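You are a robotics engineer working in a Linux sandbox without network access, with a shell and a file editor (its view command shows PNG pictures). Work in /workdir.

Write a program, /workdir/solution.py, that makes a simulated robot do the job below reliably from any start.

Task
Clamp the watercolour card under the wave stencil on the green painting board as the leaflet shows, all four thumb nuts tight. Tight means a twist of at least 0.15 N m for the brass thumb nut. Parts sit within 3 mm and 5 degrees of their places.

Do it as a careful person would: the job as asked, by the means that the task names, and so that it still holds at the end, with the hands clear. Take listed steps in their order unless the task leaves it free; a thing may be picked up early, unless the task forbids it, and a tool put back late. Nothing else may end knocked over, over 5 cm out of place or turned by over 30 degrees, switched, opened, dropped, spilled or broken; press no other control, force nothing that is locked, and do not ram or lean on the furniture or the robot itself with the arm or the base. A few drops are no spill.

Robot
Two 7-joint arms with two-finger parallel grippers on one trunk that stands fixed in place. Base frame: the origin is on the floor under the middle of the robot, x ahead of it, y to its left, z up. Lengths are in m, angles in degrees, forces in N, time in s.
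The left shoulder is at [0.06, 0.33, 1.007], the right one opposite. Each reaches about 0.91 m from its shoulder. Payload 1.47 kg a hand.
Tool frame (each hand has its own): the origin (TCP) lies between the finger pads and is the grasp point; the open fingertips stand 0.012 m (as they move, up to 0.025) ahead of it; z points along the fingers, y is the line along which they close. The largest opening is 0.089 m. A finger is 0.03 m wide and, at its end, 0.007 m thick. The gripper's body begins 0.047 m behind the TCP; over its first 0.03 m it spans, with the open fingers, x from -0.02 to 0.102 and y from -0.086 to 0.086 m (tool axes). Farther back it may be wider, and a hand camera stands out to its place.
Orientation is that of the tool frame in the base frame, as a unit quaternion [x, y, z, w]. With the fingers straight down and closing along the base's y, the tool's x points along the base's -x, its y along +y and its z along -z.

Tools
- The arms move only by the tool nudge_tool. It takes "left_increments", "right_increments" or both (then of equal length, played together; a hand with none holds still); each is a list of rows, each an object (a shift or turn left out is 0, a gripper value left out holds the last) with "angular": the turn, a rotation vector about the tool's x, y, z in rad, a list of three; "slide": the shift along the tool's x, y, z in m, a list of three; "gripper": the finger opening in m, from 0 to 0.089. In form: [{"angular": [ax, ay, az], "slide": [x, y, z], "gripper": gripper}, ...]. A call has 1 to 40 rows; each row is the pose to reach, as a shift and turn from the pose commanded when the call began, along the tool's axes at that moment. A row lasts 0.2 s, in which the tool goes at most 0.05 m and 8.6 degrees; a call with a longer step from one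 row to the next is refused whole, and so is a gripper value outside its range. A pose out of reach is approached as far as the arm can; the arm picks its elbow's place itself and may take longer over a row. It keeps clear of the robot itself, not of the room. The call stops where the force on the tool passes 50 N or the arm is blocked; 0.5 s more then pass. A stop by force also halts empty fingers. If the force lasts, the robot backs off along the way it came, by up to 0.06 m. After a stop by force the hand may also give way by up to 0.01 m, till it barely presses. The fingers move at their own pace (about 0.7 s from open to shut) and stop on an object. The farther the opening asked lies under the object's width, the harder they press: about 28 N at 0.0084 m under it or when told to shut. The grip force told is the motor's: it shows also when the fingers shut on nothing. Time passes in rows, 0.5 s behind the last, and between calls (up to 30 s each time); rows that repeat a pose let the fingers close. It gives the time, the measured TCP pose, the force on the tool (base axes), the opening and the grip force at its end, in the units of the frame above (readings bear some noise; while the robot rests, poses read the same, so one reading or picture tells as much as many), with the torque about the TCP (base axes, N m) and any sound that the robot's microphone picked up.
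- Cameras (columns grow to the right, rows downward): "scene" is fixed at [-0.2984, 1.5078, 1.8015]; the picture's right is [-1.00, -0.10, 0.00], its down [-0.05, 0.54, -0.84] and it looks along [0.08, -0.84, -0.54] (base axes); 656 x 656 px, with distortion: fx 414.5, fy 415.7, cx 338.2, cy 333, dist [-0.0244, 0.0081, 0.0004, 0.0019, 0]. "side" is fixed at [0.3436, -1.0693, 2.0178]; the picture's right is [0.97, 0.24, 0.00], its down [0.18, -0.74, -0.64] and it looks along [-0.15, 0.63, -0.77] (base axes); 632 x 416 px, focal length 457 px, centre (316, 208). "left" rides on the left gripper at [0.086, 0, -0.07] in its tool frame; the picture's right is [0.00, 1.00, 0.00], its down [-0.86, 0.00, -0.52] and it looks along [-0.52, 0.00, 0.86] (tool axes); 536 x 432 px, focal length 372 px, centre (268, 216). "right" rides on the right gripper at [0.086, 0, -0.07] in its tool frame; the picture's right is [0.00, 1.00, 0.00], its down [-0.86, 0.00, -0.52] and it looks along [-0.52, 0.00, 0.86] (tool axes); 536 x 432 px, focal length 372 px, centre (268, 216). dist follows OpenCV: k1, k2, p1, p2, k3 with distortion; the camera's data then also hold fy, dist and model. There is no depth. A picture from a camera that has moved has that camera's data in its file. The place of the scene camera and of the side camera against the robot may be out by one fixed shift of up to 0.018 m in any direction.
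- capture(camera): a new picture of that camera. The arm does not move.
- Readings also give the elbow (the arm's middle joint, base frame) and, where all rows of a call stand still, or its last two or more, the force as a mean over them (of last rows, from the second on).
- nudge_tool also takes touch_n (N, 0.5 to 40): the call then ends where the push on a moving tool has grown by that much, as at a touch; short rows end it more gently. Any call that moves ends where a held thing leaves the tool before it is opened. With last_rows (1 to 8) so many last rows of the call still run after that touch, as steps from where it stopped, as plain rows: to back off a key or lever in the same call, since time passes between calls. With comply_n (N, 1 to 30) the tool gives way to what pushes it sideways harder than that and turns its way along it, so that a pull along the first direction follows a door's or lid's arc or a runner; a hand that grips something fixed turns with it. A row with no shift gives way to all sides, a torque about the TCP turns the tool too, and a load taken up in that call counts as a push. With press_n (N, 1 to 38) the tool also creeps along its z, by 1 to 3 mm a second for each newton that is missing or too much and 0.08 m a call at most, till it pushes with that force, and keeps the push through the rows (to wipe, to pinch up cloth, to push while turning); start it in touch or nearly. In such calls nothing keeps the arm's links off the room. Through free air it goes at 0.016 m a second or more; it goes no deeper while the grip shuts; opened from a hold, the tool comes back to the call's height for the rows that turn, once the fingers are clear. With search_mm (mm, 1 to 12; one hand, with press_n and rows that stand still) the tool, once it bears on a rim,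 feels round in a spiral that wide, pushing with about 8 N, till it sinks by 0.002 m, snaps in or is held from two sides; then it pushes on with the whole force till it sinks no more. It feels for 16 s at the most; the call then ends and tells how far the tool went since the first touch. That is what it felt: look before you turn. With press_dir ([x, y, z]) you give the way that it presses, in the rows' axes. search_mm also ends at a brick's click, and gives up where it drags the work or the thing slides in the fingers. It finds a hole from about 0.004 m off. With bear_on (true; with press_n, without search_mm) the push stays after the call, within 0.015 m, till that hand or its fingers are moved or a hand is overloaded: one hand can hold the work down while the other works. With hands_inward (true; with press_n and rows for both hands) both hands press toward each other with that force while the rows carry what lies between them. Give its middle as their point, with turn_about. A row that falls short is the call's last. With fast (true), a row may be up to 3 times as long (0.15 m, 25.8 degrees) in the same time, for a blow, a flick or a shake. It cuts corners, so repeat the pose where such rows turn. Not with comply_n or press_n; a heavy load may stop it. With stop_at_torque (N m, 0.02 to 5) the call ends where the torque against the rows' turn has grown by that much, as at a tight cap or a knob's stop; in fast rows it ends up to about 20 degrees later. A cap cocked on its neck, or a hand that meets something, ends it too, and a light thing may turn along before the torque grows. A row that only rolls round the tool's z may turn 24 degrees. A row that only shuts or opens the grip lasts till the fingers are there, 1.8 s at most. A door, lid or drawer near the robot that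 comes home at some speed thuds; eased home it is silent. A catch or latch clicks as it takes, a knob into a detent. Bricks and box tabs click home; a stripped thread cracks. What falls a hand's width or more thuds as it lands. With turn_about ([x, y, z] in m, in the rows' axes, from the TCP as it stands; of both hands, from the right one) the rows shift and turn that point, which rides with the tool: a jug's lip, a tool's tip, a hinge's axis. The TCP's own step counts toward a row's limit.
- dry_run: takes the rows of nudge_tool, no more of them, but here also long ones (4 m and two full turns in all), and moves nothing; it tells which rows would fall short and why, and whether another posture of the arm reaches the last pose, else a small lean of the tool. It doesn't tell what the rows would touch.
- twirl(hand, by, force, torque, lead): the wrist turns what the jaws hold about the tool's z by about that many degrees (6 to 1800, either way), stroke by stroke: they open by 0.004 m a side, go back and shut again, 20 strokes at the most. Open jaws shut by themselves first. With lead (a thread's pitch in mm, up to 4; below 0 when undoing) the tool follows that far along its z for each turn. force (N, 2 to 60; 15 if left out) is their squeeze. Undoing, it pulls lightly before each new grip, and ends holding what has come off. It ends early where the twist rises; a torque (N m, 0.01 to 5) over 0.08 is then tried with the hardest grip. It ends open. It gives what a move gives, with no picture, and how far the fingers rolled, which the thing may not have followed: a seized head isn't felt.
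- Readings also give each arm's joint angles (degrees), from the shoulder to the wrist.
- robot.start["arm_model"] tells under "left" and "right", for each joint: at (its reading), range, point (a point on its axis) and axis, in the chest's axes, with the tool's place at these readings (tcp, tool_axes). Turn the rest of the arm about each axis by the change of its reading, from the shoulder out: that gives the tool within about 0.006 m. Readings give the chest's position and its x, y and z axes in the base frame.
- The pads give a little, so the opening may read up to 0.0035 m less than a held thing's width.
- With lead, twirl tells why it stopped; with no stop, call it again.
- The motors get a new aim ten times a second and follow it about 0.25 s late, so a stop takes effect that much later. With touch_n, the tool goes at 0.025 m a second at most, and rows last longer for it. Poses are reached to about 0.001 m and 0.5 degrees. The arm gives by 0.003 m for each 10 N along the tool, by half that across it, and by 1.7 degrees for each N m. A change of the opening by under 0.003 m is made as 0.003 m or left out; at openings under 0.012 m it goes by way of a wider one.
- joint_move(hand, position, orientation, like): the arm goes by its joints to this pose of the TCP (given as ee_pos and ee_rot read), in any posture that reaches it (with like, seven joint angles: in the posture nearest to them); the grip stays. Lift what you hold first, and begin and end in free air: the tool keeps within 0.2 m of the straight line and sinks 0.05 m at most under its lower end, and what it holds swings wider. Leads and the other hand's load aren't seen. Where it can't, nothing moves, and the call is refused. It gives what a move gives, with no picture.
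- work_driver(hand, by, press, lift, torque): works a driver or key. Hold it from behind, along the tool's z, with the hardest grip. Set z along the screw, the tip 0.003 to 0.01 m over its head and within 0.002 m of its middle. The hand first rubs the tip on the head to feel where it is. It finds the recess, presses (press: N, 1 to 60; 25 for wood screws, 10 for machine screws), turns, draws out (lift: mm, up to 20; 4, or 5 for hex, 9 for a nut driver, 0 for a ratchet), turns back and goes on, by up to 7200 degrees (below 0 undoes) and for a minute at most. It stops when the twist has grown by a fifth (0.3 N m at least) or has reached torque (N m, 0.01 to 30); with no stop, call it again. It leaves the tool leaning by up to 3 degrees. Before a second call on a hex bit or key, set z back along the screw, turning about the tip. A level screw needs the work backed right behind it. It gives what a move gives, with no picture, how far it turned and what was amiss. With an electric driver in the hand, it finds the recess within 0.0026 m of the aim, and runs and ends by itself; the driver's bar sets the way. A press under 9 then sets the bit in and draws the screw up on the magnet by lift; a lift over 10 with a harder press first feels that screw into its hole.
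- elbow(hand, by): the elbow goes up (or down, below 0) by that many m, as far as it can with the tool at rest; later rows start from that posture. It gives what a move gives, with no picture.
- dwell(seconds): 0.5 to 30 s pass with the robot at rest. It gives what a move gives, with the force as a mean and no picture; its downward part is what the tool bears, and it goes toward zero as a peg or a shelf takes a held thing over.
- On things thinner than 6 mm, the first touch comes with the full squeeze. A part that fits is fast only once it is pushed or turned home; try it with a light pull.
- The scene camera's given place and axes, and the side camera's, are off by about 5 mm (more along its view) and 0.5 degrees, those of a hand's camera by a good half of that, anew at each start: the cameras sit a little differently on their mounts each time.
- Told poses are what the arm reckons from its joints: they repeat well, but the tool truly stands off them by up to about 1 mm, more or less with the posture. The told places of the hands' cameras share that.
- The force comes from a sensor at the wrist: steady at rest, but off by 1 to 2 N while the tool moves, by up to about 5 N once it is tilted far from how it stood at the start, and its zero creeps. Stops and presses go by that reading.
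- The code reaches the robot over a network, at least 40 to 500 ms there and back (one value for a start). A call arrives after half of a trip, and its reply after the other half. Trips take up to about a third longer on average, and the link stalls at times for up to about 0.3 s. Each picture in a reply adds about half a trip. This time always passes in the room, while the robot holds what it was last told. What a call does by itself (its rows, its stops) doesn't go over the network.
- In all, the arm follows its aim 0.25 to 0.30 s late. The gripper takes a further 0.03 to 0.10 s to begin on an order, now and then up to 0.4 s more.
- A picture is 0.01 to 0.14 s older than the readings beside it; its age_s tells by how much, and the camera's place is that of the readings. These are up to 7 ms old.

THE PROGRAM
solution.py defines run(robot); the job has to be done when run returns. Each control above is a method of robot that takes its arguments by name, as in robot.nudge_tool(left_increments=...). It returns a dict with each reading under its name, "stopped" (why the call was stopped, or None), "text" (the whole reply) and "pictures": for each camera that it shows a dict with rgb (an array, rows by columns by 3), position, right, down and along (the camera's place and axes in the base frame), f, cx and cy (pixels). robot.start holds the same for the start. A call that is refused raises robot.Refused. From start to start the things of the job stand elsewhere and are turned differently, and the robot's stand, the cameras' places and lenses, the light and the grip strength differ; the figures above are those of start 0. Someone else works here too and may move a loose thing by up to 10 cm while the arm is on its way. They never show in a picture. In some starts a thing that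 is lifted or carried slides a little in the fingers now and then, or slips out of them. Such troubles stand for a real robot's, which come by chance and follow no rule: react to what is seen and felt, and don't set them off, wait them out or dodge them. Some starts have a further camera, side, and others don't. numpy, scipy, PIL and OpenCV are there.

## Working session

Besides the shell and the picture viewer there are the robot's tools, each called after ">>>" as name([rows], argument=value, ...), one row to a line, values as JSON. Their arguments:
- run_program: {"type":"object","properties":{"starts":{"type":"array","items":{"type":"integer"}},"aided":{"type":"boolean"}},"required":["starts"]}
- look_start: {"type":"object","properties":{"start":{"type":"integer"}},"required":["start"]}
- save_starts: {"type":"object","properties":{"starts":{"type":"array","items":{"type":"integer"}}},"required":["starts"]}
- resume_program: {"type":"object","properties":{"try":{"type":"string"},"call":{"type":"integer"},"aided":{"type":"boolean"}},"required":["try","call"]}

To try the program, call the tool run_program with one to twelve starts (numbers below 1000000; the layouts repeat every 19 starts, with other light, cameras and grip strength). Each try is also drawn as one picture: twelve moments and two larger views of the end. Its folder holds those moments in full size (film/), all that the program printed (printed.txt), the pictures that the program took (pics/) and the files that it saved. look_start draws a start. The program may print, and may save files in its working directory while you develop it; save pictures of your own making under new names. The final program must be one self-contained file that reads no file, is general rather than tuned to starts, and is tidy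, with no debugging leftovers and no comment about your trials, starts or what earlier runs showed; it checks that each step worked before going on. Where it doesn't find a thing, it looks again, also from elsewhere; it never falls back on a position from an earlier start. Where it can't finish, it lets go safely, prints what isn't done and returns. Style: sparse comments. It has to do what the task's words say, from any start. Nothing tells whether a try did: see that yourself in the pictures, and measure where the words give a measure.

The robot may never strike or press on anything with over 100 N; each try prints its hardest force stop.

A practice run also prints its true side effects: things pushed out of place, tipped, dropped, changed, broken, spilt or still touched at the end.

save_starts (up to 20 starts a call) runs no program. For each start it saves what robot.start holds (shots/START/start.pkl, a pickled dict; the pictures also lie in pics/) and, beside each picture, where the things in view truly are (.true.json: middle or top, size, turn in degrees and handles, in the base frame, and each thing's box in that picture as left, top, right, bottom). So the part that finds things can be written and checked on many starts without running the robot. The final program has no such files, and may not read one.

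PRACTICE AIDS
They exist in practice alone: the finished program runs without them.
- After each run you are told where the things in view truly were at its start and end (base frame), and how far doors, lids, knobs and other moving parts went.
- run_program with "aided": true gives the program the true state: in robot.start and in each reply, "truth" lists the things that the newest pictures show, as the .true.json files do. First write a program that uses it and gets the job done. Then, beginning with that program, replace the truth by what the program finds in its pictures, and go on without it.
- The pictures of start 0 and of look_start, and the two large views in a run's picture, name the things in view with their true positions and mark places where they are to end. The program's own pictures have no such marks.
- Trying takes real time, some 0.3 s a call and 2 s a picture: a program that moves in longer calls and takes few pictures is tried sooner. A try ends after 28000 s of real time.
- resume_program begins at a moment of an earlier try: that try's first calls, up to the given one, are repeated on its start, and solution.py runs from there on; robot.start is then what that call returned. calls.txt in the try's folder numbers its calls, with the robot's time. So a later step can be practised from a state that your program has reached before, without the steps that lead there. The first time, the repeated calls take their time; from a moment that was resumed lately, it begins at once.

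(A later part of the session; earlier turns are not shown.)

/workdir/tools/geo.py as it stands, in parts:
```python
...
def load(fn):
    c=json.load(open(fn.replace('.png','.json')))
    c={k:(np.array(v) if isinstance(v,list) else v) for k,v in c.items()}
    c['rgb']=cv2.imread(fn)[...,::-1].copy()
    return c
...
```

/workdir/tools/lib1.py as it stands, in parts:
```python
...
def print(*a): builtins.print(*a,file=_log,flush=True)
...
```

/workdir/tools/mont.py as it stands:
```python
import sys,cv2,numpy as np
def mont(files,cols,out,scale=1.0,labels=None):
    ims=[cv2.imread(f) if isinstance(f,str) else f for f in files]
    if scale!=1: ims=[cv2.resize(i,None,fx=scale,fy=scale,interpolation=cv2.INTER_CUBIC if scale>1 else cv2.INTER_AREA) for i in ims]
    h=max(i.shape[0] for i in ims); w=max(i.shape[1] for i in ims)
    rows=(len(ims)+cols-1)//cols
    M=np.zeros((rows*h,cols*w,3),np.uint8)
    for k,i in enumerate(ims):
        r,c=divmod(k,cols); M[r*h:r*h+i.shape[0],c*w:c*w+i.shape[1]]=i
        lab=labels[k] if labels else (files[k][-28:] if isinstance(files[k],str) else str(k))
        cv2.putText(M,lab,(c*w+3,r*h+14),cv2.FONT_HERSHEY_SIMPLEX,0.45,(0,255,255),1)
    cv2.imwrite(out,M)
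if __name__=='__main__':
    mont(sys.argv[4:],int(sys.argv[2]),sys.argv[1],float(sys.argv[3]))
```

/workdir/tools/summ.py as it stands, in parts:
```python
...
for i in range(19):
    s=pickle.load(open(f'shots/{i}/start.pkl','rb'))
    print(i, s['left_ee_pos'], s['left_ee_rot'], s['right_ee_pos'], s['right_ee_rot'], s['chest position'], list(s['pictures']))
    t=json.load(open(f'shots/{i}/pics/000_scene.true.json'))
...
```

```bash
cd /workdir; cat > tools/layouts.py <<'EOF'
import pickle,json,glob,cv2,numpy as np
from mont import mont
ims=[]
S=420
def px(p): return (int((0.5-p[1])*S),int((1.1-p[0])*S))
for i in range(19):
    s=pickle.load(open(f'shots/{i}/start.pkl','rb'))
    th={}
    for f in glob.glob(f'shots/{i}/pics/*.true.json'):
        for t in json.load(open(f))['things']: th[(t['name'],tuple(t['centre']))]=t
    im=np.full((int(.8*S),int(1.15*S),3),255,np.uint8)
    for t in th.values():
        c=np.array(t['centre'][:2]); a=np.radians(t['yaw']); e=np.array([np.cos(a),np.sin(a)]); n=np.array([-e[1],e[0]])
        col={'green':(0,160,0),'stiff':(0,0,255),'wave ':(255,0,0),'brass':(0,140,255)}.get(t['name'][:5],(90,90,90))
        P=[px(c+u*e*t['size'][0]/2+v*n*t['size'][1]/2) for u,v in((1,1),(1,-1),(-1,-1),(-1,1))]
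        cv2.polylines(im,[np.array(P)],True,col,1,cv2.LINE_AA)
        if 'green' in t['name']:
            for u in(-1,1):
                for v in(-1,1): cv2.circle(im,px(c+u*e*.068+v*n*.052),2,col,-1)
            cv2.circle(im,px(c-n*.1),4,col,1)
        if t['tilt']>3 and t['name'][:5] in('brass','clamp'): cv2.putText(im,str(t['tilt']),px(c),0,.4,(0,0,200),1)
    for y in(.33,-.33): cv2.circle(im,px((.06,y)),int(.70*S),(200,200,200),1)
    for h in('left','right'): cv2.drawMarker(im,px(s[h+'_ee_pos']),(255,0,255))
    cv2.rectangle(im,(0,0),(im.shape[1]-1,im.shape[0]-1),(0,0,0),1)
    cv2.putText(im,str(i),(5,25),0,.8,(0,0,0),2)
    ims.append(im)
mont(ims,4,'view/layouts.png',labels=['']*19)
for i in range(19):
    s=pickle.load(open(f'shots/{i}/start.pkl','rb'))
    print(i,s['left_ee_pos'],np.round(s['left_joint angles']).astype(int),s['right_ee_pos'],np.round(s['right_joint angles']).astype(int),s['chest position'])
EOF
python3 tools/layouts.py
```

```text
0 [0.45, 0.1076, 1.0375] [  27   -6    2  112    0   74 -150] [0.3244, -0.631, 0.9934] [-29 -15 -18 127  -5  67 136] [0.0001, -0.0002, 1.0071]
1 [0.3869, 0.0572, 1.0604] [  36  -10    3  113    1   78 -141] [0.3697, -0.2777, 1.0848] [  72  -47  -39  125  -28   95 -139] [0.0002, 0.0001, 1.0068]
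2 [0.453, 0.0925, 0.9934] [  28   -3    3  116    0   67 -149] [0.3998, -0.233, 1.0701] [  77  -38  -44  122  -25   88 -139] [-0.0001, 0.0, 1.0068]
3 [0.3721, 0.1222, 1.0845] [  61  -22  -22  118   -8   83 -138] [0.4185, -0.1971, 1.0715] [  81  -31  -46  118  -22   85 -139] [-0.0001, 0.0, 1.007]
4 [0.4422, 0.1361, 0.9973] [  40   -9  -12  122   -2   67 -151] [0.4422, -0.2294, 0.9848] [  89  -37  -61  128  -33   75 -137] [-0.0, 0.0, 1.0071]
5 [0.3892, 0.0437, 1.0887] [  40   -8    1  106    0   82 -139] [0.478, -0.2827, 1.0176] [  71  -22  -56  120  -18   74 -158] [0.0001, -0.0, 1.0071]
6 [0.4197, 0.1954, 1.0523] [  38  -19  -15  122   -5   77 -155] [0.4067, -0.2202, 1.0443] [  78  -36  -46  125  -25   83 -138] [0.0, 0.0001, 1.0069]
7 [0.3829, 0.0798, 1.0828] [  40  -14   -2  112    0   82 -142] [0.4558, -0.3413, 0.9966] [  72  -36  -60  126  -32   76 -154] [0.0, -0.0, 1.007]
8 [0.4514, 0.1026, 1.0293] [  28   -5    3  112    0   73 -150] [0.4648, -0.239, 0.9987] [  94  -38  -66  122  -35   79 -138] [0.0001, 0.0001, 1.0069]
9 [0.373, 0.1189, 1.0897] [  60  -21  -21  116   -8   84 -139] [0.3894, -0.2498, 1.0587] [  74  -42  -42  126  -27   88 -139] [-0.0, -0.0001, 1.0072]
10 [0.4423, 0.1362, 1.0083] [  55  -10  -26  120   -5   69 -149] [0.39, -0.2482, 1.087] [  76  -41  -42  121  -26   92 -139] [-0.0, 0.0002, 1.0071]
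11 [0.4428, 0.2629, 1.0516] [  69  -29  -47  120  -21   81 -151] [0.438, -0.15, 0.9973] [  83  -19  -52  123  -16   69 -142] [0.0001, -0.0001, 1.0069]
12 [0.4461, 0.1225, 1.0525] [  41   -8  -12  112   -2   76 -150] [0.4114, -0.2121, 1.0513] [  79  -34  -46  123  -24   83 -138] [-0.0001, -0.0, 1.0071]
13 [0.3887, 0.0439, 1.0481] [  35   -8    6  113    1   76 -140] [0.3994, -0.2348, 1.0603] [  76  -39  -44  124  -26   86 -139] [-0.0001, 0.0, 1.007]
14 [0.4331, 0.1629, 1.0625] [  40  -14  -14  116   -3   78 -153] [0.3999, -0.2328, 1.0644] [  76  -38  -44  123  -25   87 -139] [0.0001, 0.0002, 1.0071]
15 [0.4432, 0.1321, 0.9923] [  40   -8  -12  122   -2   67 -151] [0.4944, -0.2304, 0.9919] [  76  -11  -60  119  -11   67 -159] [0.0, 0.0002, 1.0072]
16 [0.3698, 0.1292, 1.0857] [  61  -23  -22  118   -9   84 -139] [0.4356, -0.252, 1.0086] [  89  -45  -59  126  -37   83 -135] [0.0, -0.0001, 1.0069]
17 [0.4154, 0.2038, 1.0589] [  38  -21  -15  122   -6   78 -155] [0.3414, -0.6149, 1.03] [-54 -15   8 122   2  73 133] [0.0001, 0.0, 1.007]
18 [0.4581, 0.0671, 0.9886] [  29    1    5  113    0   67 -146] [0.4279, -0.3125, 1.0099] [  67  -38  -51  129  -29   78 -151] [0.0001, 0.0001, 1.0071]
```

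View /workdir/view/layouts.png

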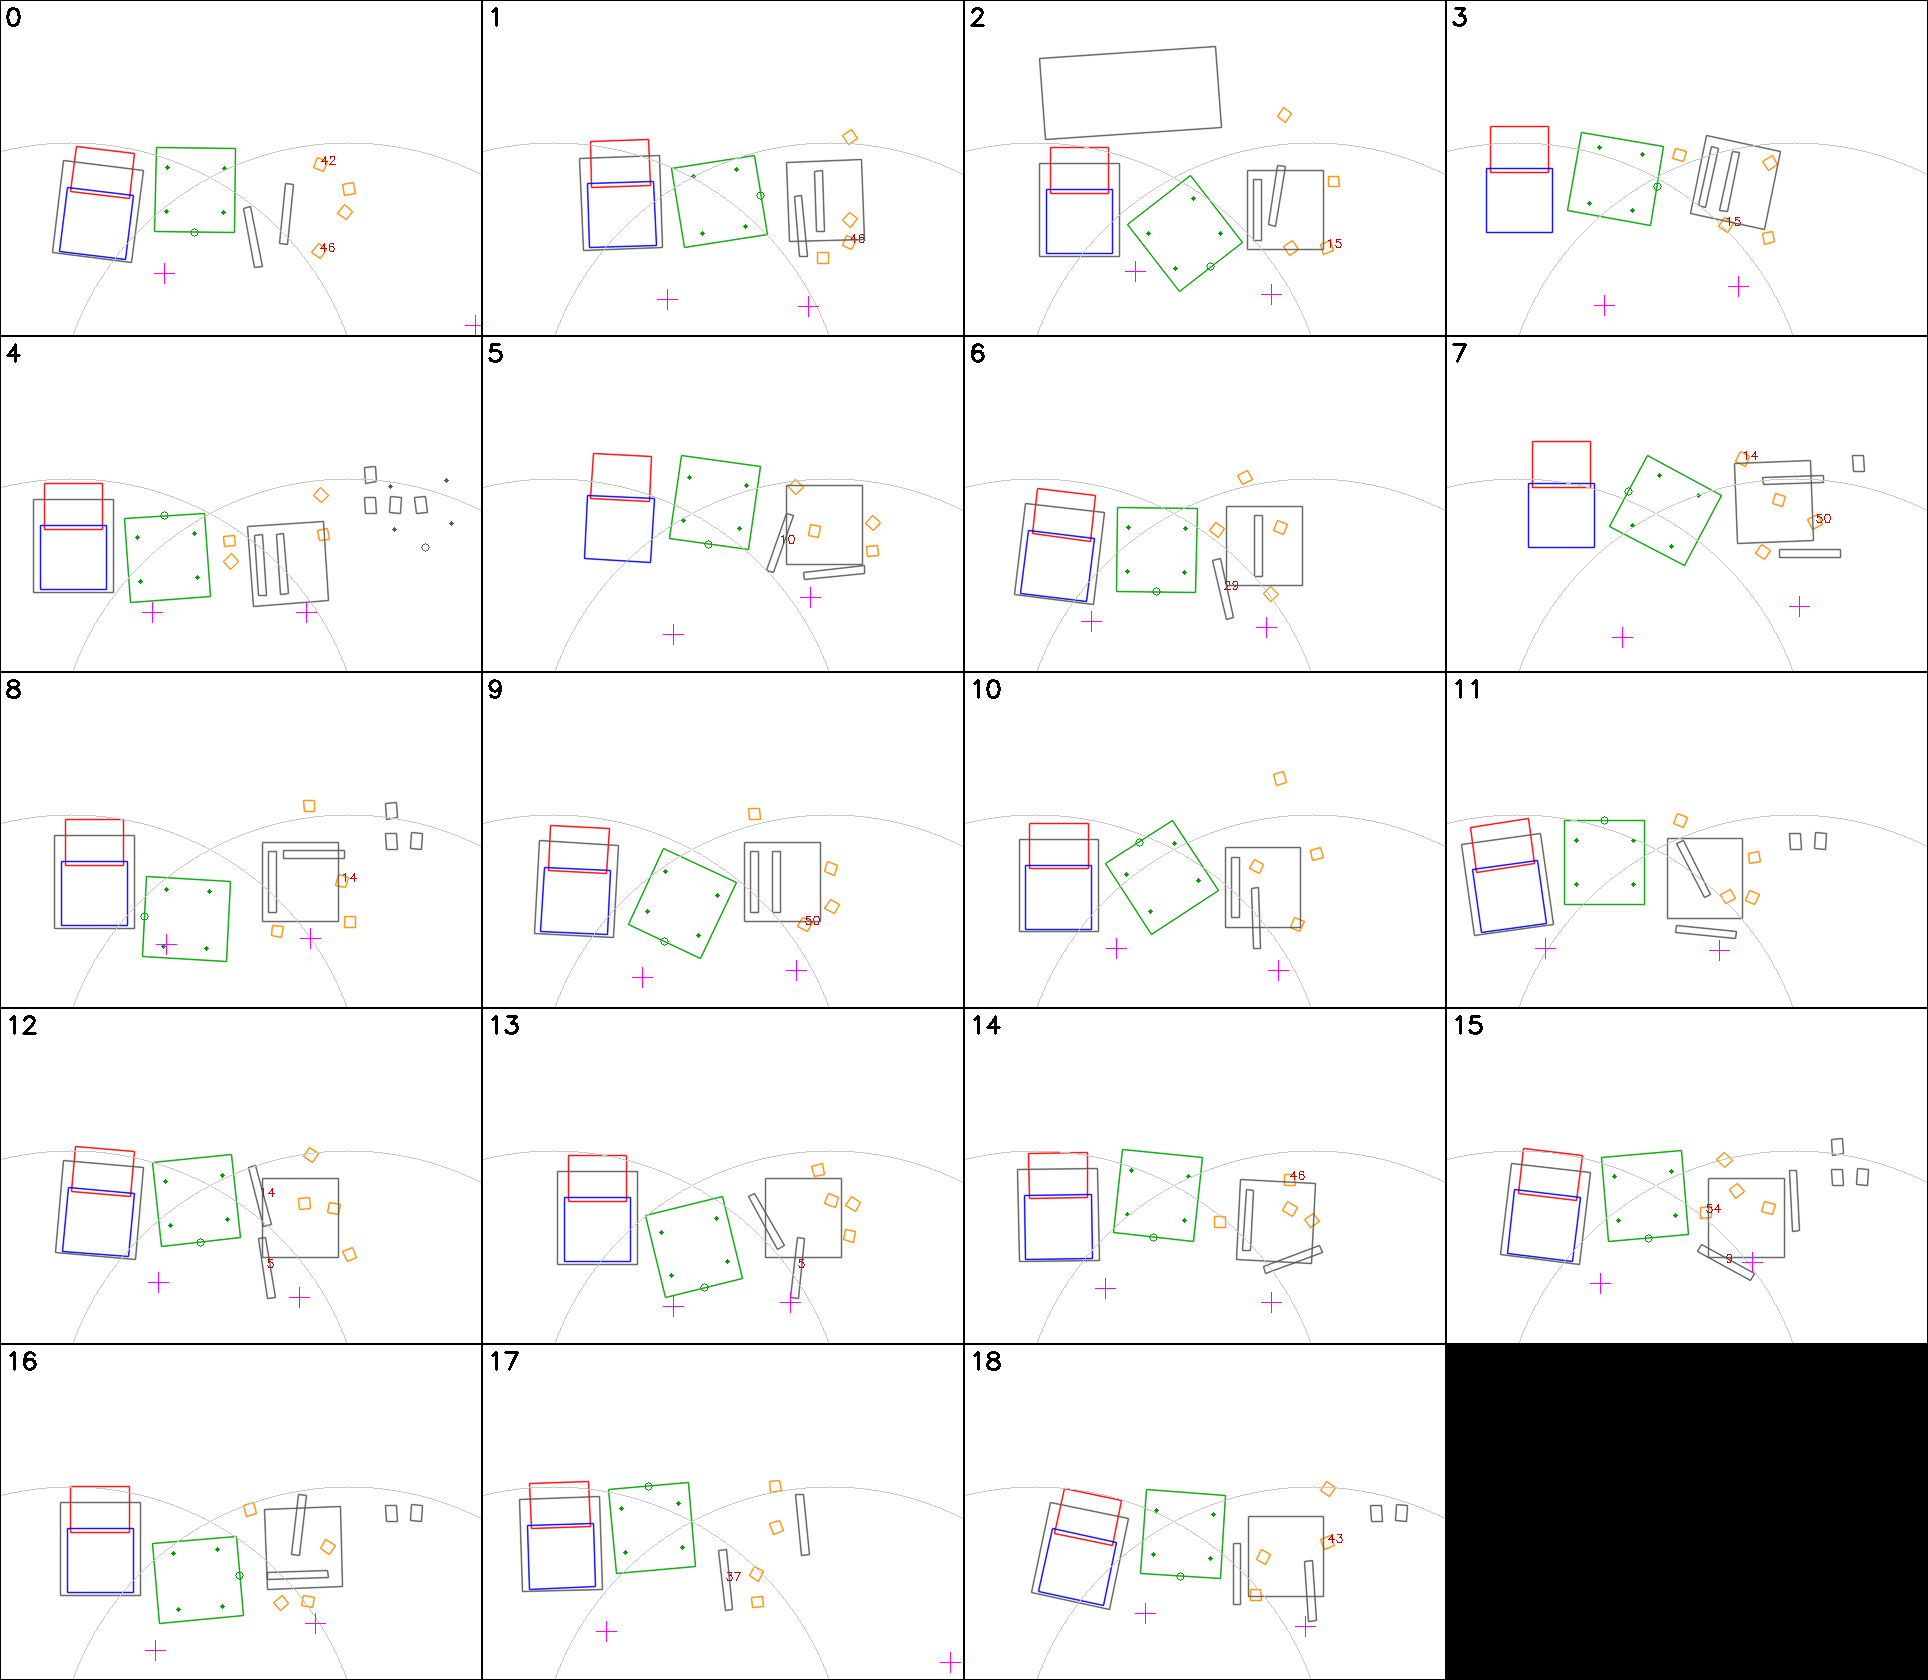

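```bash
cd /workdir; python3 -c "
import pickle
s=pickle.load(open('shots/2/start.pkl','rb'))
print(s.keys())
for h in ('left','right'):
    m=s['arm_model'][h]
    for k,v in m.items():
        if isinstance(v,list) and isinstance(v[0],dict):
            for j in v: print(h,j)
        else: print(h,k,v)
print({k:v for k,v in s['pictures']['left'].items() if k!='rgb'})
"; cut -c1-260 runs/011_start2/log.txt | head -30; tail -30 runs/011_start2/calls.txt | cut -c1-200; grep -i joint_move runs/*/calls.txt | cut -c1-200 | head
```

```text
dict_keys(['stopped', 'text', 'time_s', 'left_ee_pos', 'left_ee_rot', 'left_contact_force', 'left_moment', 'left_gripper_width', 'left_finger_force', 'left_joint angles', 'left_elbow', 'right_ee_pos', 'right_ee_rot', 'right_contact_force', 'right_moment', 'right_gripper_width', 'right_finger_force', 'right_joint angles', 'right_elbow', 'chest position', 'chest axes', 'pictures', 'arm_model'])
left at [27.97, -2.97, 3.0, 115.92, 0.43, 66.94, -148.85]
left range [[-175.0, 175.0], [-116.0, 118.0], [-175.0, 175.0], [-3.0, 181.0], [-175.0, 175.0], [-95.0, 178.0], [-175.0, 175.0]]
left point [[0.06, 0.33, 0.0], [0.06, 0.33, 0.0], [0.0466, 0.3371, 0.2926], [0.0916, 0.3101, 0.2953], [0.388, 0.1324, 0.2331], [0.388, 0.1324, 0.2331], [0.4532, 0.0931, 0.1362]]
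left axis [[0.0, 0.0, -1.0], [0.4691, 0.8832, 0.0], [0.0457, -0.0243, -0.9987], [0.5146, 0.8574, 0.0027], [-0.79, 0.4729, 0.3901], [0.5121, 0.8589, -0.0042], [0.0007, 0.0044, 1.0]]
left slides [False, False, False, False, False, False, False]
left tcp [0.4531, 0.0924, -0.0136]
left tool_axes [[-1.0, -0.006, 0.0007], [-0.006, 1.0, -0.0044], [-0.0007, -0.0044, -1.0]]
right at [76.87, -38.15, -43.59, 122.24, -25.26, 87.63, -138.88]
right range [[-175.0, 175.0], [-116.0, 118.0], [-175.0, 175.0], [-3.0, 181.0], [-175.0, 175.0], [-95.0, 178.0], [-175.0, 175.0]]
right point [[0.06, -0.33, 0.0], [0.06, -0.33, 0.0], [0.0189, -0.5063, 0.2304], [0.0609, -0.4854, 0.2539], [0.3425, -0.2831, 0.3099], [0.3425, -0.2831, 0.3099], [0.3998, -0.2331, 0.2129]]
right axis [[0.0, 0.0, 1.0], [-0.9739, 0.2271, 0.0], [-0.1403, -0.6015, 0.7864], [-0.5822, 0.6926, 0.4259], [0.7523, 0.6576, -0.0411], [-0.6581, 0.7529, -0.0005], [0.0006, -0.0001, -1.0]]
right slides [False, False, False, False, False, False, False]
right tcp [0.3999, -0.2331, 0.0631]
right tool_axes [[-1.0, -0.0007, -0.0006], [-0.0007, 1.0, -0.0001], [0.0006, -0.0001, -1.0]]
{'position': array([0.366 , 0.0914, 1.063 ]), 'right': array([-0.0061,  1.    , -0.0042]), 'down': array([0.8553, 0.0074, 0.5182]), 'along': array([ 5.182e-01, -5.000e-04, -8.553e-01]), 'f': 372.1, 'cx': 268.0, 'cy': 216.0, 'age_s': 0.091}
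pre t 159.8 p [ 0.6679 -0.3761  0.7667] rv [  -0.16   -0.   -149.87] F [-3.1  3.7 11.7] M [ 0.24 -0.04  0.01] w 0.0429 3.7 q [ 24.3  48.4 -36.6  90.6  34.1  52.7 -54.4]  
gripped t 161.9 p [ 0.6708 -0.3831  0.773 ] rv [   0.78   -0.93 -149.98] F [-0.8 -3.4 18.9] M [ 0.29 -0.06  0.02] w 0.0247 28.0 q [ 24.2  47.9 -37.1  90.7  33.9  52.3 -54.6]  
lifted t 163.8 p [ 0.6671 -0.3783  0.8157] rv [  -1.09   -0.78 -149.98] F [-0.3 -0.1 -0.5] M [ 0.01 -0.04  0.  ] w 0.0247 28.0 q [ 26.6  44.5 -40.4  89.6  31.3  58.4 -52.7]  
hover t 172.0 p [ 0.5453 -0.1112  0.8075] rv [  -0.      0.31 -149.98] F [ 0.   0.  -0.3] M [ 0.01  0.   -0.01] w 0.0247 28.0 q [ 61.   30.5 -40.  112.3  27.   46.6 -24.1]  
[ 0.54539986 -0.11138602  0.        ] ([0.543, -0.112, 0.788], -78.0, 1)
touch t 173.8 p [ 0.5459 -0.1114  0.8042] rv [  -0.      0.31 -149.98] F [0.1 0.2 0. ] M [ 0.01 -0.02  0.  ] w 0.0247 27.5 q [ 60.6  30.9 -39.6 112.2  27.2  46.3 -24.4] stopped in row 5 (right hand): the force on the tool changed by as much as was asked; the  
([0.545, -0.112, 0.785], -78.0, 1)
press t 175.7 p [ 0.5449 -0.1117  0.8021] rv [  -0.      0.47 -149.98] F [-2.3 -0.6  4.9] M [-0.03  0.08 -0.01] w 0.0247 27.8 q [ 60.5  31.  -39.4 112.4  27.4  46.1 -24.4]  
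([0.544, -0.112, 0.783], -78.0, 0)
twirl t 194.9 p [ 0.5433 -0.1122  0.8016] rv [-0.35  0.   30.02] F [0.2 0.2 0. ] M [-0.02  0.04  0.  ] w 0.0376 0.1 q [ 70.4  36.5 -51.  111.9  36.9  49.6 149.7]  
{'stopped': None, 'fingers rolled': 360.0, 'strokes': 3}
([0.544, -0.112, 0.782], -78.0, 0)
twirl t 255.6 p [ 0.5437 -0.1129  0.7984] rv [-0.11  0.34  9.76] F [0.  0.  0.1] M [0.01 0.01 0.  ] w 0.0376 0.1 q [ 61.3  31.9 -40.4 112.4  28.2  46.4 175.3]  
{'stopped': None, 'fingers rolled': 920.0, 'strokes': 6}
([0.544, -0.113, 0.779], 82.0, 0)
twirl t 323.5 p [ 0.5439 -0.1122  0.7953] rv [ 0.49  0.24 70.05] F [0.  0.2 0. ] M [-0.04  0.01 -0.01] w 0.0376 0.2 q [ 47.5  27.7 -25.  113.2  17.4  43.  122.1] the twist at the wrist rose to the torque asked for 
{'stopped': 'the twist at the wrist rose to the torque asked for', 'fingers rolled': 850.0, 'strokes': 7}
([0.543, -0.113, 0.777], -97.0, 0)
time_s: 323.5
left_ee_pos: [0.3998, 0.3494, 1.0518]
left_ee_rot: [-0.34, 0.94, 0.001, 0.0]
left_contact_force: [-0.1, -0.2, -0.1]
left_mean force: [0.02, -0.21, -0.13]
left_moment: [0.04, 0.0, 0.01]
left_gripper_width: 0.0395
left_finger_force: 0.2
left_joint angles: [-45.1, -33.2, 31.9, 128.0, 16.9, 81.5, -160.4]
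left_elbow: [-0.0069, 0.223, 1.277]
right_ee_pos: [0.5439, -0.1122, 0.7953]
right_ee_rot: [-0.574, 0.819, 0.004, -0.002]
118 323.5 s twirl
119 323.6 s capture
120 328.3 s nudge_tool
121 330.0 s nudge_tool
122 330.1 s capture
123 332.4 s nudge_tool
124 333.5 s nudge_tool
125 334.5 s nudge_tool
126 334.6 s capture
127 336.5 s nudge_tool
128 338.4 s nudge_tool
129 338.5 s capture
130 342.0 s nudge_tool
131 343.3 s nudge_tool
132 344.3 s nudge_tool
133 345.4 s nudge_tool
134 346.4 s nudge_tool
135 346.5 s capture
136 348.6 s nudge_tool
137 348.7 s capture
138 350.4 s nudge_tool
139 350.5 s capture
140 370.9 s twirl
141 371.0 s capture
142 390.4 s twirl
143 390.6 s capture
144 392.8 s twirl
145 392.8 s capture
146 395.1 s twirl
147 395.1 s capture
```

```bash
mkdir -p /workdir/src; cd /workdir; cat > src/dev.py <<'EOF'
import builtins as _b, time as _t, pickle as _pk
_log=open('log.txt','w')
def log(*a): _b.print(*a,file=_log,flush=True)
np.set_printoptions(suppress=True,linewidth=220,precision=4)
def truth(rep,name): return [t for t in rep.get('truth',[]) if name in t['name']]
def show(s,tag=''):
    log(tag,s.hand,'t',s.reply['time_s'],'p',s.p,'yaw %.1f tilt %.1f'%(np.degrees(np.arctan2(-s.R[1,0],-s.R[0,0])),np.degrees(np.arccos(min(1,-s.R[2,2])))),'F',s.force,'w',s.width,'q',s.q.round(0),(s.reply['stopped'] or '')[:90],s.reply.get('sound',''))
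EOF
cat > src/base.py <<'EOF'
import cv2
import numpy as np
from scipy.ndimage import gaussian_filter1d
from scipy.optimize import least_squares
from scipy.spatial.transform import Rotation

UP = np.array([0.0, 0.0, 1.0])


def unit(v):
    v = np.asarray(v, float)
    return v / np.linalg.norm(v, axis=-1, keepdims=True)


def heading(deg):
    return np.array([np.cos(np.radians(deg)), np.sin(np.radians(deg)), 0.0])


def bearing(v):
    return np.degrees(np.arctan2(v[1], v[0]))


def wrap(deg, period=360):
    return (deg + period / 2) % period - period / 2


def turn(axis, deg):
    return Rotation.from_rotvec(unit(axis) * np.radians(deg)).as_matrix()


def at_height(p, z):
    return np.array([p[0], p[1], z])


def tool_down(yaw, lean=0.0):
    """Fingers down, the camera looking toward yaw; lean swings the fingers that way."""
    return turn(UP, yaw) @ turn([0, -1, 0], lean) @ np.diag([-1.0, 1.0, -1.0])


class Arm:
    def __init__(self, robot, hand):
        self.robot, self.hand = robot, hand
        model = robot.start["arm_model"][hand]
        chest = np.array(robot.start["chest position"])
        self.at, self.range = np.array(model["at"]), np.array(model["range"])
        self.points, self.axes = chest + model["point"], unit(model["axis"])
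        self.tcp, self.tcp_axes = chest + model["tcp"], np.array(model["tool_axes"]).T
        self.shoulder = self.points[0]
        self.side = np.sign(self.shoulder[1])
        self.mount = np.zeros(6)
        self.read(robot.start)

    def read(self, reply):
        self.reply = reply
        self.p = np.array(reply[self.hand + "_ee_pos"])
        self.R = Rotation.from_quat(reply[self.hand + "_ee_rot"]).as_matrix()
        self.q = np.array(reply[self.hand + "_joint angles"])
        self.force = np.array(reply[self.hand + "_contact_force"])
        self.width = reply[self.hand + "_gripper_width"]
        return reply["stopped"]

    def forward(self, q):
        R, t, axes, points = np.eye(3), np.zeros(3), [], []
        turns = Rotation.from_rotvec(self.axes * np.radians(q - self.at)[:, None]).as_matrix()
        for axis, point, T in zip(self.axes, self.points, turns):
            axes.append(R @ axis)
            points.append(R @ point + t)
            R, t = R @ T, t + R @ (point - T @ point)
        p = R @ self.tcp + t
        return p, R @ self.tcp_axes, np.vstack([np.cross(axes, p - points).T, np.transpose(axes)])

    def slack(self, p, R):
        """How much farther the arm could stretch at this pose."""
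        v = self.shoulder - (p - 0.247 * R[:, 2])
        along = v @ R[:, 2]
        return 0.649 - np.hypot(along, np.sqrt(max(v @ v - along**2, 0)) - 0.076)

    def posture(self, p, R):
        """Joint angles with the elbow up, or None."""
        if self.slack(p, R) < 0.004:
            return None
        azimuth = bearing(p - 0.247 * R[:, 2] - self.shoulder)
        q = np.array([azimuth * self.axes[0, 2], 20, 0, 100, 0, 60, 0.0])
        free = [0, 1, 3, 4, 5, 6]
        for _ in range(40):
            p1, R1, J = self.forward(q)
            error = np.r_[p - p1, Rotation.from_matrix(R @ R1.T).as_rotvec()]
            if np.abs(error).max() < 1e-4:
                q = wrap(q)
                inside = (q > self.range[:, 0] + 5) & (q < self.range[:, 1] - 5)
                return q if inside.all() else None
            J = J[:, free]
            step = np.degrees(np.linalg.solve(J.T @ J + 1e-4 * np.eye(6), J.T @ error))
            q[free] += step / max(1, np.abs(step).max() / 30)
        return None

    def rows(self, rows, **options):
        return self.read(self.robot.nudge_tool(**{self.hand + "_increments": rows}, **options))

    def slide(self, p, R=None, grip=None, step=0.04, hold=1, **options):
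        """Go straight to a pose."""
        shift = self.R.T @ (p - self.p)
        spin = np.zeros(3) if R is None else Rotation.from_matrix(self.R.T @ R).as_rotvec()
        n = int(np.ceil(max(np.linalg.norm(shift) / step, np.linalg.norm(spin) / 0.13, 1)))
        n = min(n, 40 - hold)
        rows = [{"slide": (shift * k / n).tolist(), "angular": (spin * k / n).tolist()}
                for k in [*range(1, n + 1)] + [n] * hold]
        if grip is not None:
            rows[0]["gripper"] = float(grip)
        return self.rows(rows, **options)

    def grip(self, width):
        return self.rows([{"gripper": float(width)}] * 2)

    def swing(self, p, R):
        q = self.posture(p, R)
        return self.read(self.robot.joint_move(hand=self.hand, position=p.tolist(),
                         orientation=Rotation.from_matrix(R).as_quat().tolist(), like=q.tolist()))
EOF
cat > src/exp1.py <<'EOF'
def run(robot):
    L,R=Arm(robot,'left'),Arm(robot,'right')
    t0=_t.time()
    for A,seq in ((R,[((.45,-.4,1.08),180,0),((.55,-.35,1.05),180,-31),((.62,-.15,1.05),180,-31),((.6,-.3,.85),90,0),((.6,-.3,.85),-90,0),((.6,-.3,.85),30,0),((.6,-.3,.85),-30,0),((.55,-.05,.85),-90,0),((.7,-.25,.85),180,0),((.5,-.4,1.0),180,0)]),
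                  (L,[((.45,.35,1.08),180,0),((.55,.25,1.05),180,-31),((.55,.05,1.05),180,-31),((.6,.2,.9),90,0),((.6,.2,.9),-90,0)])):
        for p,yaw,lean in seq:
            p=np.array(p); Rr=tool_down(yaw,lean); q=A.posture(p,Rr); log('plan',p,yaw,lean,None if q is None else q.round(0),A.slack(p,Rr))
            if q is None: continue
            try: A.swing(p,Rr)
            except robot.Refused as e: log('refused',e)
            show(A); log('   err',((A.p-p)*1e3).round(2),np.degrees(Rotation.from_matrix(A.R@Rr.T).as_rotvec()).round(2),'real',round(_t.time()-t0,1))
            if lean: robot.capture(camera=A.hand)
    log(A.reply['text'])
EOF
cat src/base.py src/dev.py src/exp1.py > solution.py
```

```text
(no output)
```

>>> run_program(starts=[7], aided=true)

```text
start 7: the program ran to its end; ended at 51 s after 19 calls; force stops 0; side effects: none; picture: runs/013_start7/film.png
truly, at the start (base frame, m): green painting board middle [0.684, -0.023, 0.759], turned 152.0 degrees; stiff watercolour card middle [0.794, 0.225, 0.806], turned -180.0 degrees; wave stencil middle [0.672, 0.225, 0.767], turned -90.0 degrees; clamp bar middle [0.757, -0.327, 0.753], turned 2.0 degrees; clamp bar middle [0.582, -0.367, 0.745], turned -180.0 degrees; brass thumb nut middle [0.657, -0.379, 0.751], turned -63.0 degrees; brass thumb nut middle [0.709, -0.293, 0.755], turned 163.0 degrees; brass thumb nut middle [0.586, -0.255, 0.747], turned -125.0 degrees; brass thumb nut middle [0.807, -0.207, 0.749], turned -24.0 degrees; clamp board middle [0.705, -0.281, 0.744], turned -88.0 degrees; large blue pan middle [0.797, -0.482, 0.748], turned -88.0 degrees
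truly, at the end (base frame, m): green painting board middle [0.684, -0.023, 0.759], turned 152.0 degrees; stiff watercolour card middle [0.794, 0.225, 0.806], turned -180.0 degrees; wave stencil middle [0.672, 0.225, 0.767], turned -90.0 degrees; clamp bar middle [0.757, -0.327, 0.753], turned 2.0 degrees; clamp bar middle [0.582, -0.367, 0.745], turned -180.0 degrees; brass thumb nut middle [0.657, -0.379, 0.751], turned -63.0 degrees; brass thumb nut middle [0.709, -0.293, 0.755], turned 163.0 degrees; brass thumb nut middle [0.586, -0.255, 0.747], turned -125.0 degrees; brass thumb nut middle [0.807, -0.207, 0.749], turned -24.0 degrees; stencil rest middle [0.7, 0.225, 0.754], turned -90.0 degrees; clamp board middle [0.705, -0.281, 0.744], turned -88.0 degrees; large blue pan middle [0.797, -0.482, 0.748], turned -88.0 degrees; large red pan middle [0.797, -0.542, 0.748], turned -94.0 degrees
```

```bash
cd /workdir; d=runs/$(ls runs | tail -1); cat $d/log.txt | head -50; ls $d/pics
```

```text
plan [ 0.45 -0.4   1.08] 180 0 [-10. -16.   0. 115.  -0.  81. -10.] 0.19628740107958476
 right t 3.7 p [ 0.4499 -0.3996  1.0801] yaw 180.0 tilt 0.3 F [-0.1  0.3 -0.4] w 0.0887 q [-10. -16.  -0. 115.  -0.  81. -10.]  
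   err [-0.1  0.4  0.1] [-0.23  0.11  0.  ] real 2.1
plan [ 0.55 -0.35  1.05] 180 -31 [ -3. -19.   0. 134.   3.  33.  -4.] 0.2810393995297743
 right t 5.5 p [ 0.5498 -0.3496  1.0499] yaw -179.8 tilt 30.9 F [0.2 0.5 0.1] w 0.0887 q [ -3. -19.   0. 134.   2.  33.  -4.]  
   err [-0.2  0.4 -0.1] [-0.25  0.15  0.05] real 3.3
plan [ 0.62 -0.15  1.05] 180 -31 [ 20.   1.   0. 113. -17.  38.  31.] 0.19153090618468493
 right t 8.1 p [ 0.6196 -0.1516  1.0501] yaw 179.7 tilt 30.9 F [ 0.4  0.6 -0.1] w 0.0887 q [ 16.   1.   4. 113. -17.  38.  31.]  
   err [-0.4 -1.6  0.1] [ 0.06  0.15 -0.22] real 5.6
plan [ 0.6  -0.3   0.85] 90 0 [  3.  21.   0. 110.  -0.  49.  93.] 0.17553465710844152
 right t 11.2 p [ 0.6    -0.2994  0.8496] yaw 90.2 tilt 0.1 F [-0.1  0.  -0.5] w 0.0887 q [  4.  21.  -1. 109.   1.  50.  92.]  
   err [ 0.   0.6 -0.4] [0.08 0.08 0.16] real 7.8
plan [ 0.6  -0.3   0.85] -90 0 [  3.  21.   0. 110.  -0.  49. -87.] 0.17553465710844152
 right t 15.6 p [ 0.5999 -0.3     0.8502] yaw -89.8 tilt 0.2 F [-0.3  0.5 -0.2] w 0.0887 q [  1.  21.   3. 110.  -1.  49. -86.]  
   err [-0.1  0.   0.2] [-0.16 -0.    0.16] real 10.5
plan [ 0.6  -0.3   0.85] 30 0 [  3.  21.   0. 110.  -0.  49. 153.] 0.17553465710844152
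 right t 21.2 p [ 0.5999 -0.2997  0.85  ] yaw 30.3 tilt 0.1 F [-0.3  0.2 -0.1] w 0.0887 q [  5.  21.  -2. 110.   1.  49. 152.]  
   err [-0.1  0.3  0. ] [0.11 0.03 0.27] real 13.7
plan [ 0.6  -0.3   0.85] -30 0 [   3.   21.    0.  110.   -0.   49. -147.] 0.17553465710844152
 right t 27.9 p [ 0.5997 -0.2996  0.8504] yaw -29.8 tilt 0.1 F [-0.3 -0.1 -0.2] w 0.0887 q [   1.   21.    3.  110.   -1.   49. -146.]  
   err [-0.3  0.4  0.4] [-0.03 -0.11  0.2 ] real 18.0
plan [ 0.55 -0.05  0.85] -90 0 [ 30.  25.   0. 103.  -0.  51. -60.] 0.15241810588977028
 right t 30.5 p [ 0.5498 -0.05    0.85  ] yaw -89.8 tilt 0.2 F [-0.1  0.1 -0.3] w 0.0887 q [ 28.  25.   1. 103.  -1.  52. -60.]  
   err [-0.2  0.   0. ] [-0.16 -0.    0.16] real 19.8
plan [ 0.7  -0.25  0.85] 180 0 [ 7. 41.  0. 78. -0. 61.  7.] 0.0729453621567746
 right t 32.9 p [ 0.7003 -0.2505  0.8506] yaw 180.0 tilt 0.2 F [-0.3  0.2 -0.5] w 0.0887 q [ 8. 41. -1. 78.  0. 61.  7.]  
   err [ 0.3 -0.5  0.6] [ 0.11 -0.11  0.  ] real 21.1
plan [ 0.5 -0.4  1. ] 180 0 [ -9.  -6.   0. 118.  -0.  68.  -9.] 0.20836985464704555
 right t 35.5 p [ 0.5001 -0.3993  1.0005] yaw -179.9 tilt 0.1 F [-0.2  0.1 -0.3] w 0.0887 q [ -3.  -6.  -6. 118.  -1.  68.  -9.]  
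   err [0.1 0.7 0.5] [-0.   -0.11  0.11] real 22.5
plan [0.45 0.35 1.08] 180 0 [ -3. -17.   0. 116.  -0.  81.  -3.] 0.20031514125935845
 left t 39.1 p [0.4494 0.3498 1.0799] yaw -180.0 tilt 0.1 F [-0.1 -0.1  0. ] w 0.0887 q [ -2. -17.  -1. 116.  -0.  81.  -2.]  
   err [-0.6 -0.2 -0.1] [ 0.11 -0.    0.  ] real 24.8
plan [0.55 0.25 1.05] 180 -31 [ 11. -17.   0. 133. -10.  34.  17.] 0.27433678766996616
 left t 41.0 p [0.5503 0.2497 1.0499] yaw -180.0 tilt 30.9 F [-0.6  0.3  0.2] w 0.0887 q [ 10. -17.   1. 133. -10.  34.  17.]  
   err [ 0.3 -0.3 -0.1] [0.   0.15 0.  ] real 25.9
plan [0.55 0.05 1.05] 180 -31 [ 35.  -1.   0. 115. -25.  43.  50.] 0.20053448089017256
 left t 42.9 p [0.5499 0.0496 1.05  ] yaw -179.9 tilt 30.7 F [-0.4  0.1  0.1] w 0.0887 q [ 31.  -1.   4. 115. -25.  43.  50.]  
   err [-0.1 -0.4  0. ] [-0.03  0.26  0.11] real 27.6
plan [0.6 0.2 0.9] 90 0 [ 14.  20.   0. 103.  -0.  58. -76.] 0.1495493217425295
 left t 46.5 p [0.6002 0.2001 0.8994] yaw 90.0 tilt 0.3 F [ 0.   0.2 -0.2] w 0.0887 q [ 12.  20.   2. 103.  -1.  57. -76.]  
   err [ 0.2  0.1 -0.6] [ 0.24 -0.08  0.  ] real 29.6
plan [0.6 0.2 0.9] -90 0 [ 14.  20.   0. 103.  -0.  58. 104.] 0.1495493217425295
 left t 50.9 p [0.5999 0.2002 0.8999] yaw -90.0 tilt 0.1 F [ 0.1  0.2 -0.1] w 0.0887 q [ 15.  20.  -2. 102.   1.  58. 103.]  
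   err [-0.1  0.2 -0.1] [ 0.08  0.08 -0.  ] real 31.9
time_s: 50.9
left_ee_pos: [0.5999, 0.2002, 0.8999]
left_ee_rot: [0.707, 0.707, 0.0, -0.001]
left_contact_force: [0.1, 0.2, -0.1]
left_moment: [-0.03, 0.02, 0.0]
000_left.json
000_left.png
000_right.json
000_right.png
000_scene.json
000_scene.png
000_side.json
000_side.png
004_right.json
004_right.png
006_right.json
006_right.png
021_left.json
021_left.png
023_left.json
023_left.png
```

```bash
cd /workdir; d=runs/013_start7/pics; python3 tools/mont.py view/a.png 2 1.3 $d/004_right.png $d/006_right.png $d/021_left.png $d/023_left.png
```

```text
(no output)
```

View /workdir/view/a.png

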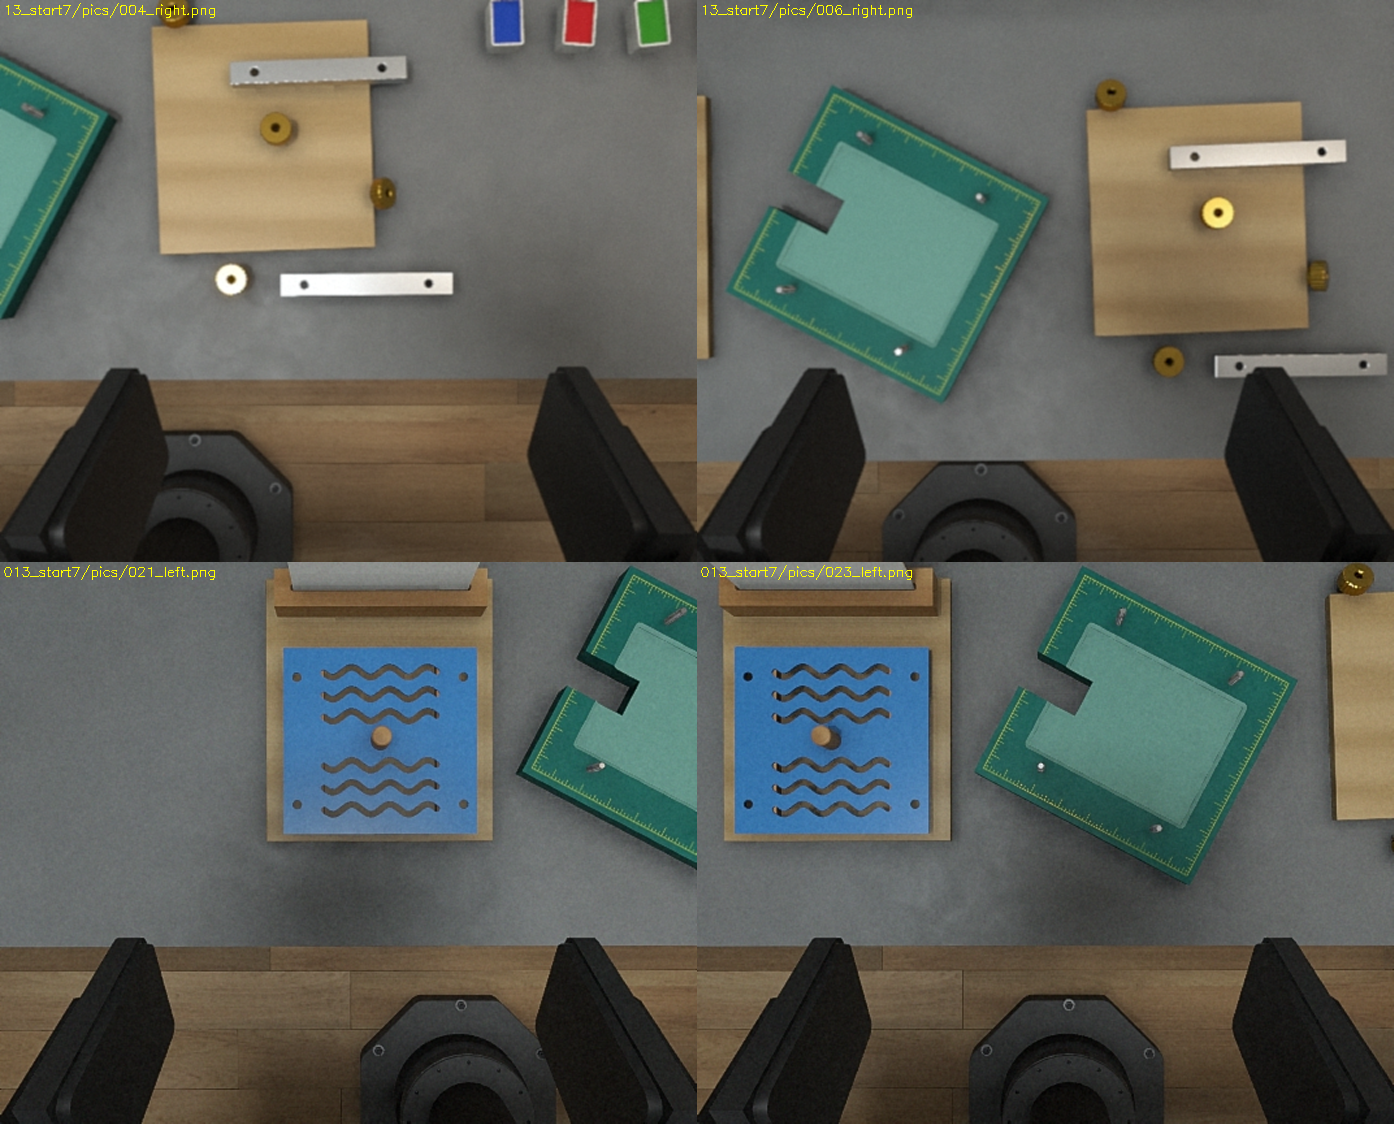

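```bash
cd /workdir; cat > src/exp2.py <<'EOF'
def run(robot):
    L,R=Arm(robot,'left'),Arm(robot,'right')
    rng=np.random.default_rng(int(abs(L.p[0])*1e4))
    T={}; shots=[]
    def snap(A,tag):
        r=robot.capture(camera=A.hand)
        for t in r['truth']: T[(t['name'],tuple(np.round(t['centre'],2)))]=t
        shots.append(dict(tag=tag,hand=A.hand,p=A.p,R=A.R,width=A.width,pic=r['pictures'][A.hand]))
    def things(n): return [t for t in T.values() if n in t['name']]
    def reach(A,p,Rr):
        p=np.array(p,float)
        for k in range(30):
            if A.posture(p,Rr) is not None: return p
            p=p+0.01*unit(at_height(A.shoulder-p,0))
    def aim(A,pt,yaw,dist,lean,tag):
        Rr=tool_down(yaw,lean); d=Rr@np.array([-np.sin(np.radians(22)),0,np.cos(np.radians(22))])
        p=reach(A,np.array(pt)-dist*d-Rr@[.086,0,-.07],Rr)
        if p is None: log('no',tag); return
        A.swing(p,Rr); snap(A,tag)
    for A,seq in ((R,[(.56,-.42),(.72,-.36),(.72,-.12),(.56,-.18),(.58,.02)]),(L,[(.56,.3),(.70,.24),(.6,.05)])):
        if A is R: L.swing(np.array([.45,.4,1.08]),tool_down(180))
        for x,y in seq:
            A.swing(np.array([x,y,1.06]),tool_down(180,-31)); snap(A,'survey')
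        b=np.array(things('green')[0]['centre']); az=bearing(b-A.shoulder)
        for dy,dist,lean in ((180,.24,-15),(80,.2,0),(-80,.22,0)):
            aim(A,b,az+dy,dist,lean,'board')
        if A is R:
            for t in things('brass'):
                c=np.array(t['centre']); az=bearing(c-A.shoulder); far=np.linalg.norm((c-A.shoulder)[:2])>.69
                aim(A,c+np.r_[rng.normal(0,.004,2),0],az+180+(0 if far else rng.uniform(-120,120)),.16,-25 if far else 0,'nut')
            for t in things('clamp bar'):
                c=np.array(t['centre']); az=bearing(c-A.shoulder)
                aim(A,c,az+180+wrap(t['yaw']-az,180),.19,0,'bar')
            A.swing(np.array([.45,-.4,1.05]),tool_down(180))
        else:
            c=np.array(things('stencil')[0]['centre']) if False else np.array(things('wave')[0]['centre'])
            aim(A,c,-90,.22,0,'stencil')
            c=np.array(things('card')[0]['centre'])
            A.swing(at_height(A.p,1.0),A.R)
            aim(A,c,-35,.26,20,'card'); A.swing(at_height(A.p,1.0),tool_down(180)); aim(A,c,35,.26,20,'card')
            A.swing(at_height(A.p,1.0),tool_down(90))
            p=reach(A,at_height(c,.95),tool_down(90)); A.swing(p,tool_down(90)); snap(A,'card')
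    _pk.dump(dict(shots=shots,things=list(T.values())),open('data.pkl','wb'))
EOF
cat src/base.py src/dev.py src/exp2.py > solution.py
```

```text
(no output)
```

>>> run_program(starts=[19,20], aided=true)

```text
start 19: the program ran to its end; ended at 78 s after 53 calls; force stops 0; side effects: none; picture: runs/014_start19/film.png
truly, at the start (base frame, m): green painting board middle [0.647, 0.035, 0.759], turned -91.0 degrees; stiff watercolour card middle [0.689, 0.255, 0.806], turned 173.0 degrees; wave stencil middle [0.568, 0.27, 0.767], turned -97.0 degrees; clamp bar middle [0.535, -0.102, 0.745], turned -79.0 degrees; clamp bar middle [0.591, -0.182, 0.753], turned -96.0 degrees; brass thumb nut middle [0.595, -0.322, 0.755], turned -127.0 degrees; brass thumb nut middle [0.502, -0.26, 0.751], turned 144.0 degrees; brass thumb nut middle [0.65, -0.331, 0.755], turned 99.0 degrees; brass thumb nut middle [0.709, -0.264, 0.751], turned -112.0 degrees; clamp board middle [0.608, -0.25, 0.744], turned -101.0 degrees; stencil rest middle [0.596, 0.267, 0.754], turned -97.0 degrees
truly, at the end (base frame, m): green painting board middle [0.647, 0.035, 0.759], turned -91.0 degrees; stiff watercolour card middle [0.689, 0.255, 0.806], turned 173.0 degrees; wave stencil middle [0.568, 0.27, 0.767], turned -97.0 degrees; clamp bar middle [0.535, -0.102, 0.745], turned -79.0 degrees; clamp bar middle [0.591, -0.182, 0.753], turned -96.0 degrees; brass thumb nut middle [0.595, -0.322, 0.755], turned -127.0 degrees; brass thumb nut middle [0.502, -0.26, 0.751], turned 144.0 degrees; brass thumb nut middle [0.65, -0.331, 0.755], turned 99.0 degrees; brass thumb nut middle [0.709, -0.264, 0.751], turned -112.0 degrees; stencil rest middle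 [0.596, 0.267, 0.754], turned -97.0 degrees; painting board leaflet middle [0.923, 0.082, 0.873], turned -97.0 degrees; clamp board middle [0.608, -0.25, 0.744], turned -101.0 degrees; large blue pan middle [0.697, -0.432, 0.748], turned -88.0 degrees; large red pan middle [0.697, -0.492, 0.748], turned -94.0 degrees; large green pan middle [0.697, -0.552, 0.748], turned -84.0 degrees; large pink pan middle [0.77, -0.432, 0.748], turned -84.0 degrees

start 20: the program ran to its end; ended at 73 s after 53 calls; force stops 0; side effects: none; picture: runs/014_start20/film.png
truly, at the start (base frame, m): green painting board middle [0.62, -0.065, 0.759], turned 9.0 degrees; stiff watercolour card middle [0.711, 0.171, 0.806], turned -178.0 degrees; wave stencil middle [0.589, 0.167, 0.767], turned -88.0 degrees; clamp bar middle [0.561, -0.259, 0.753], turned -85.0 degrees; clamp bar middle [0.621, -0.304, 0.753], turned -88.0 degrees; brass thumb nut middle [0.486, -0.312, 0.747], turned 2.0 degrees; brass thumb nut middle [0.522, -0.374, 0.751], turned 157.0 degrees; brass thumb nut middle [0.577, -0.376, 0.755], turned 140.0 degrees; brass thumb nut middle [0.774, -0.376, 0.747], turned -58.0 degrees; clamp board middle [0.622, -0.318, 0.744], turned -88.0 degrees; stencil rest middle [0.617, 0.168, 0.754], turned -88.0 degrees; large blue pan middle [0.697, -0.532, 0.748], turned -88.0 degrees; large red pan middle [0.697, -0.592, 0.748], turned -94.0 degrees
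truly, at the end (base frame, m): green painting board middle [0.62, -0.065, 0.759], turned 9.0 degrees; stiff watercolour card middle [0.711, 0.171, 0.806], turned -178.0 degrees; wave stencil middle [0.589, 0.167, 0.767], turned -88.0 degrees; clamp bar middle [0.561, -0.259, 0.753], turned -85.0 degrees; clamp bar middle [0.621, -0.304, 0.753], turned -88.0 degrees; brass thumb nut middle [0.486, -0.312, 0.747], turned 2.0 degrees; brass thumb nut middle [0.522, -0.374, 0.751], turned 157.0 degrees; brass thumb nut middle [0.577, -0.376, 0.755], turned 140.0 degrees; brass thumb nut middle [0.774, -0.376, 0.747], turned -58.0 degrees; stencil rest middle [0.617, 0.168, 0.754], turned -88.0 degrees; painting board leaflet middle [0.887, -0.009, 0.873], turned -91.0 degrees; clamp board middle [0.622, -0.318, 0.744], turned -88.0 degrees; large blue pan middle [0.697, -0.532, 0.748], turned -88.0 degrees; large red pan middle [0.697, -0.592, 0.748], turned -94.0 degrees
```

```bash
cd /workdir; ls runs | tail -2; cat runs/014*/log.txt; ls runs/014_start19; python3 tools/mont.py view/a.png 6 0.6 $(ls runs/014_start19/pics/*.png | grep -v 000_)
```

```text
014_start19
014_start20
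calls.txt
data.pkl
film
film.png
log.txt
pics
printed.txt
solution.py
```

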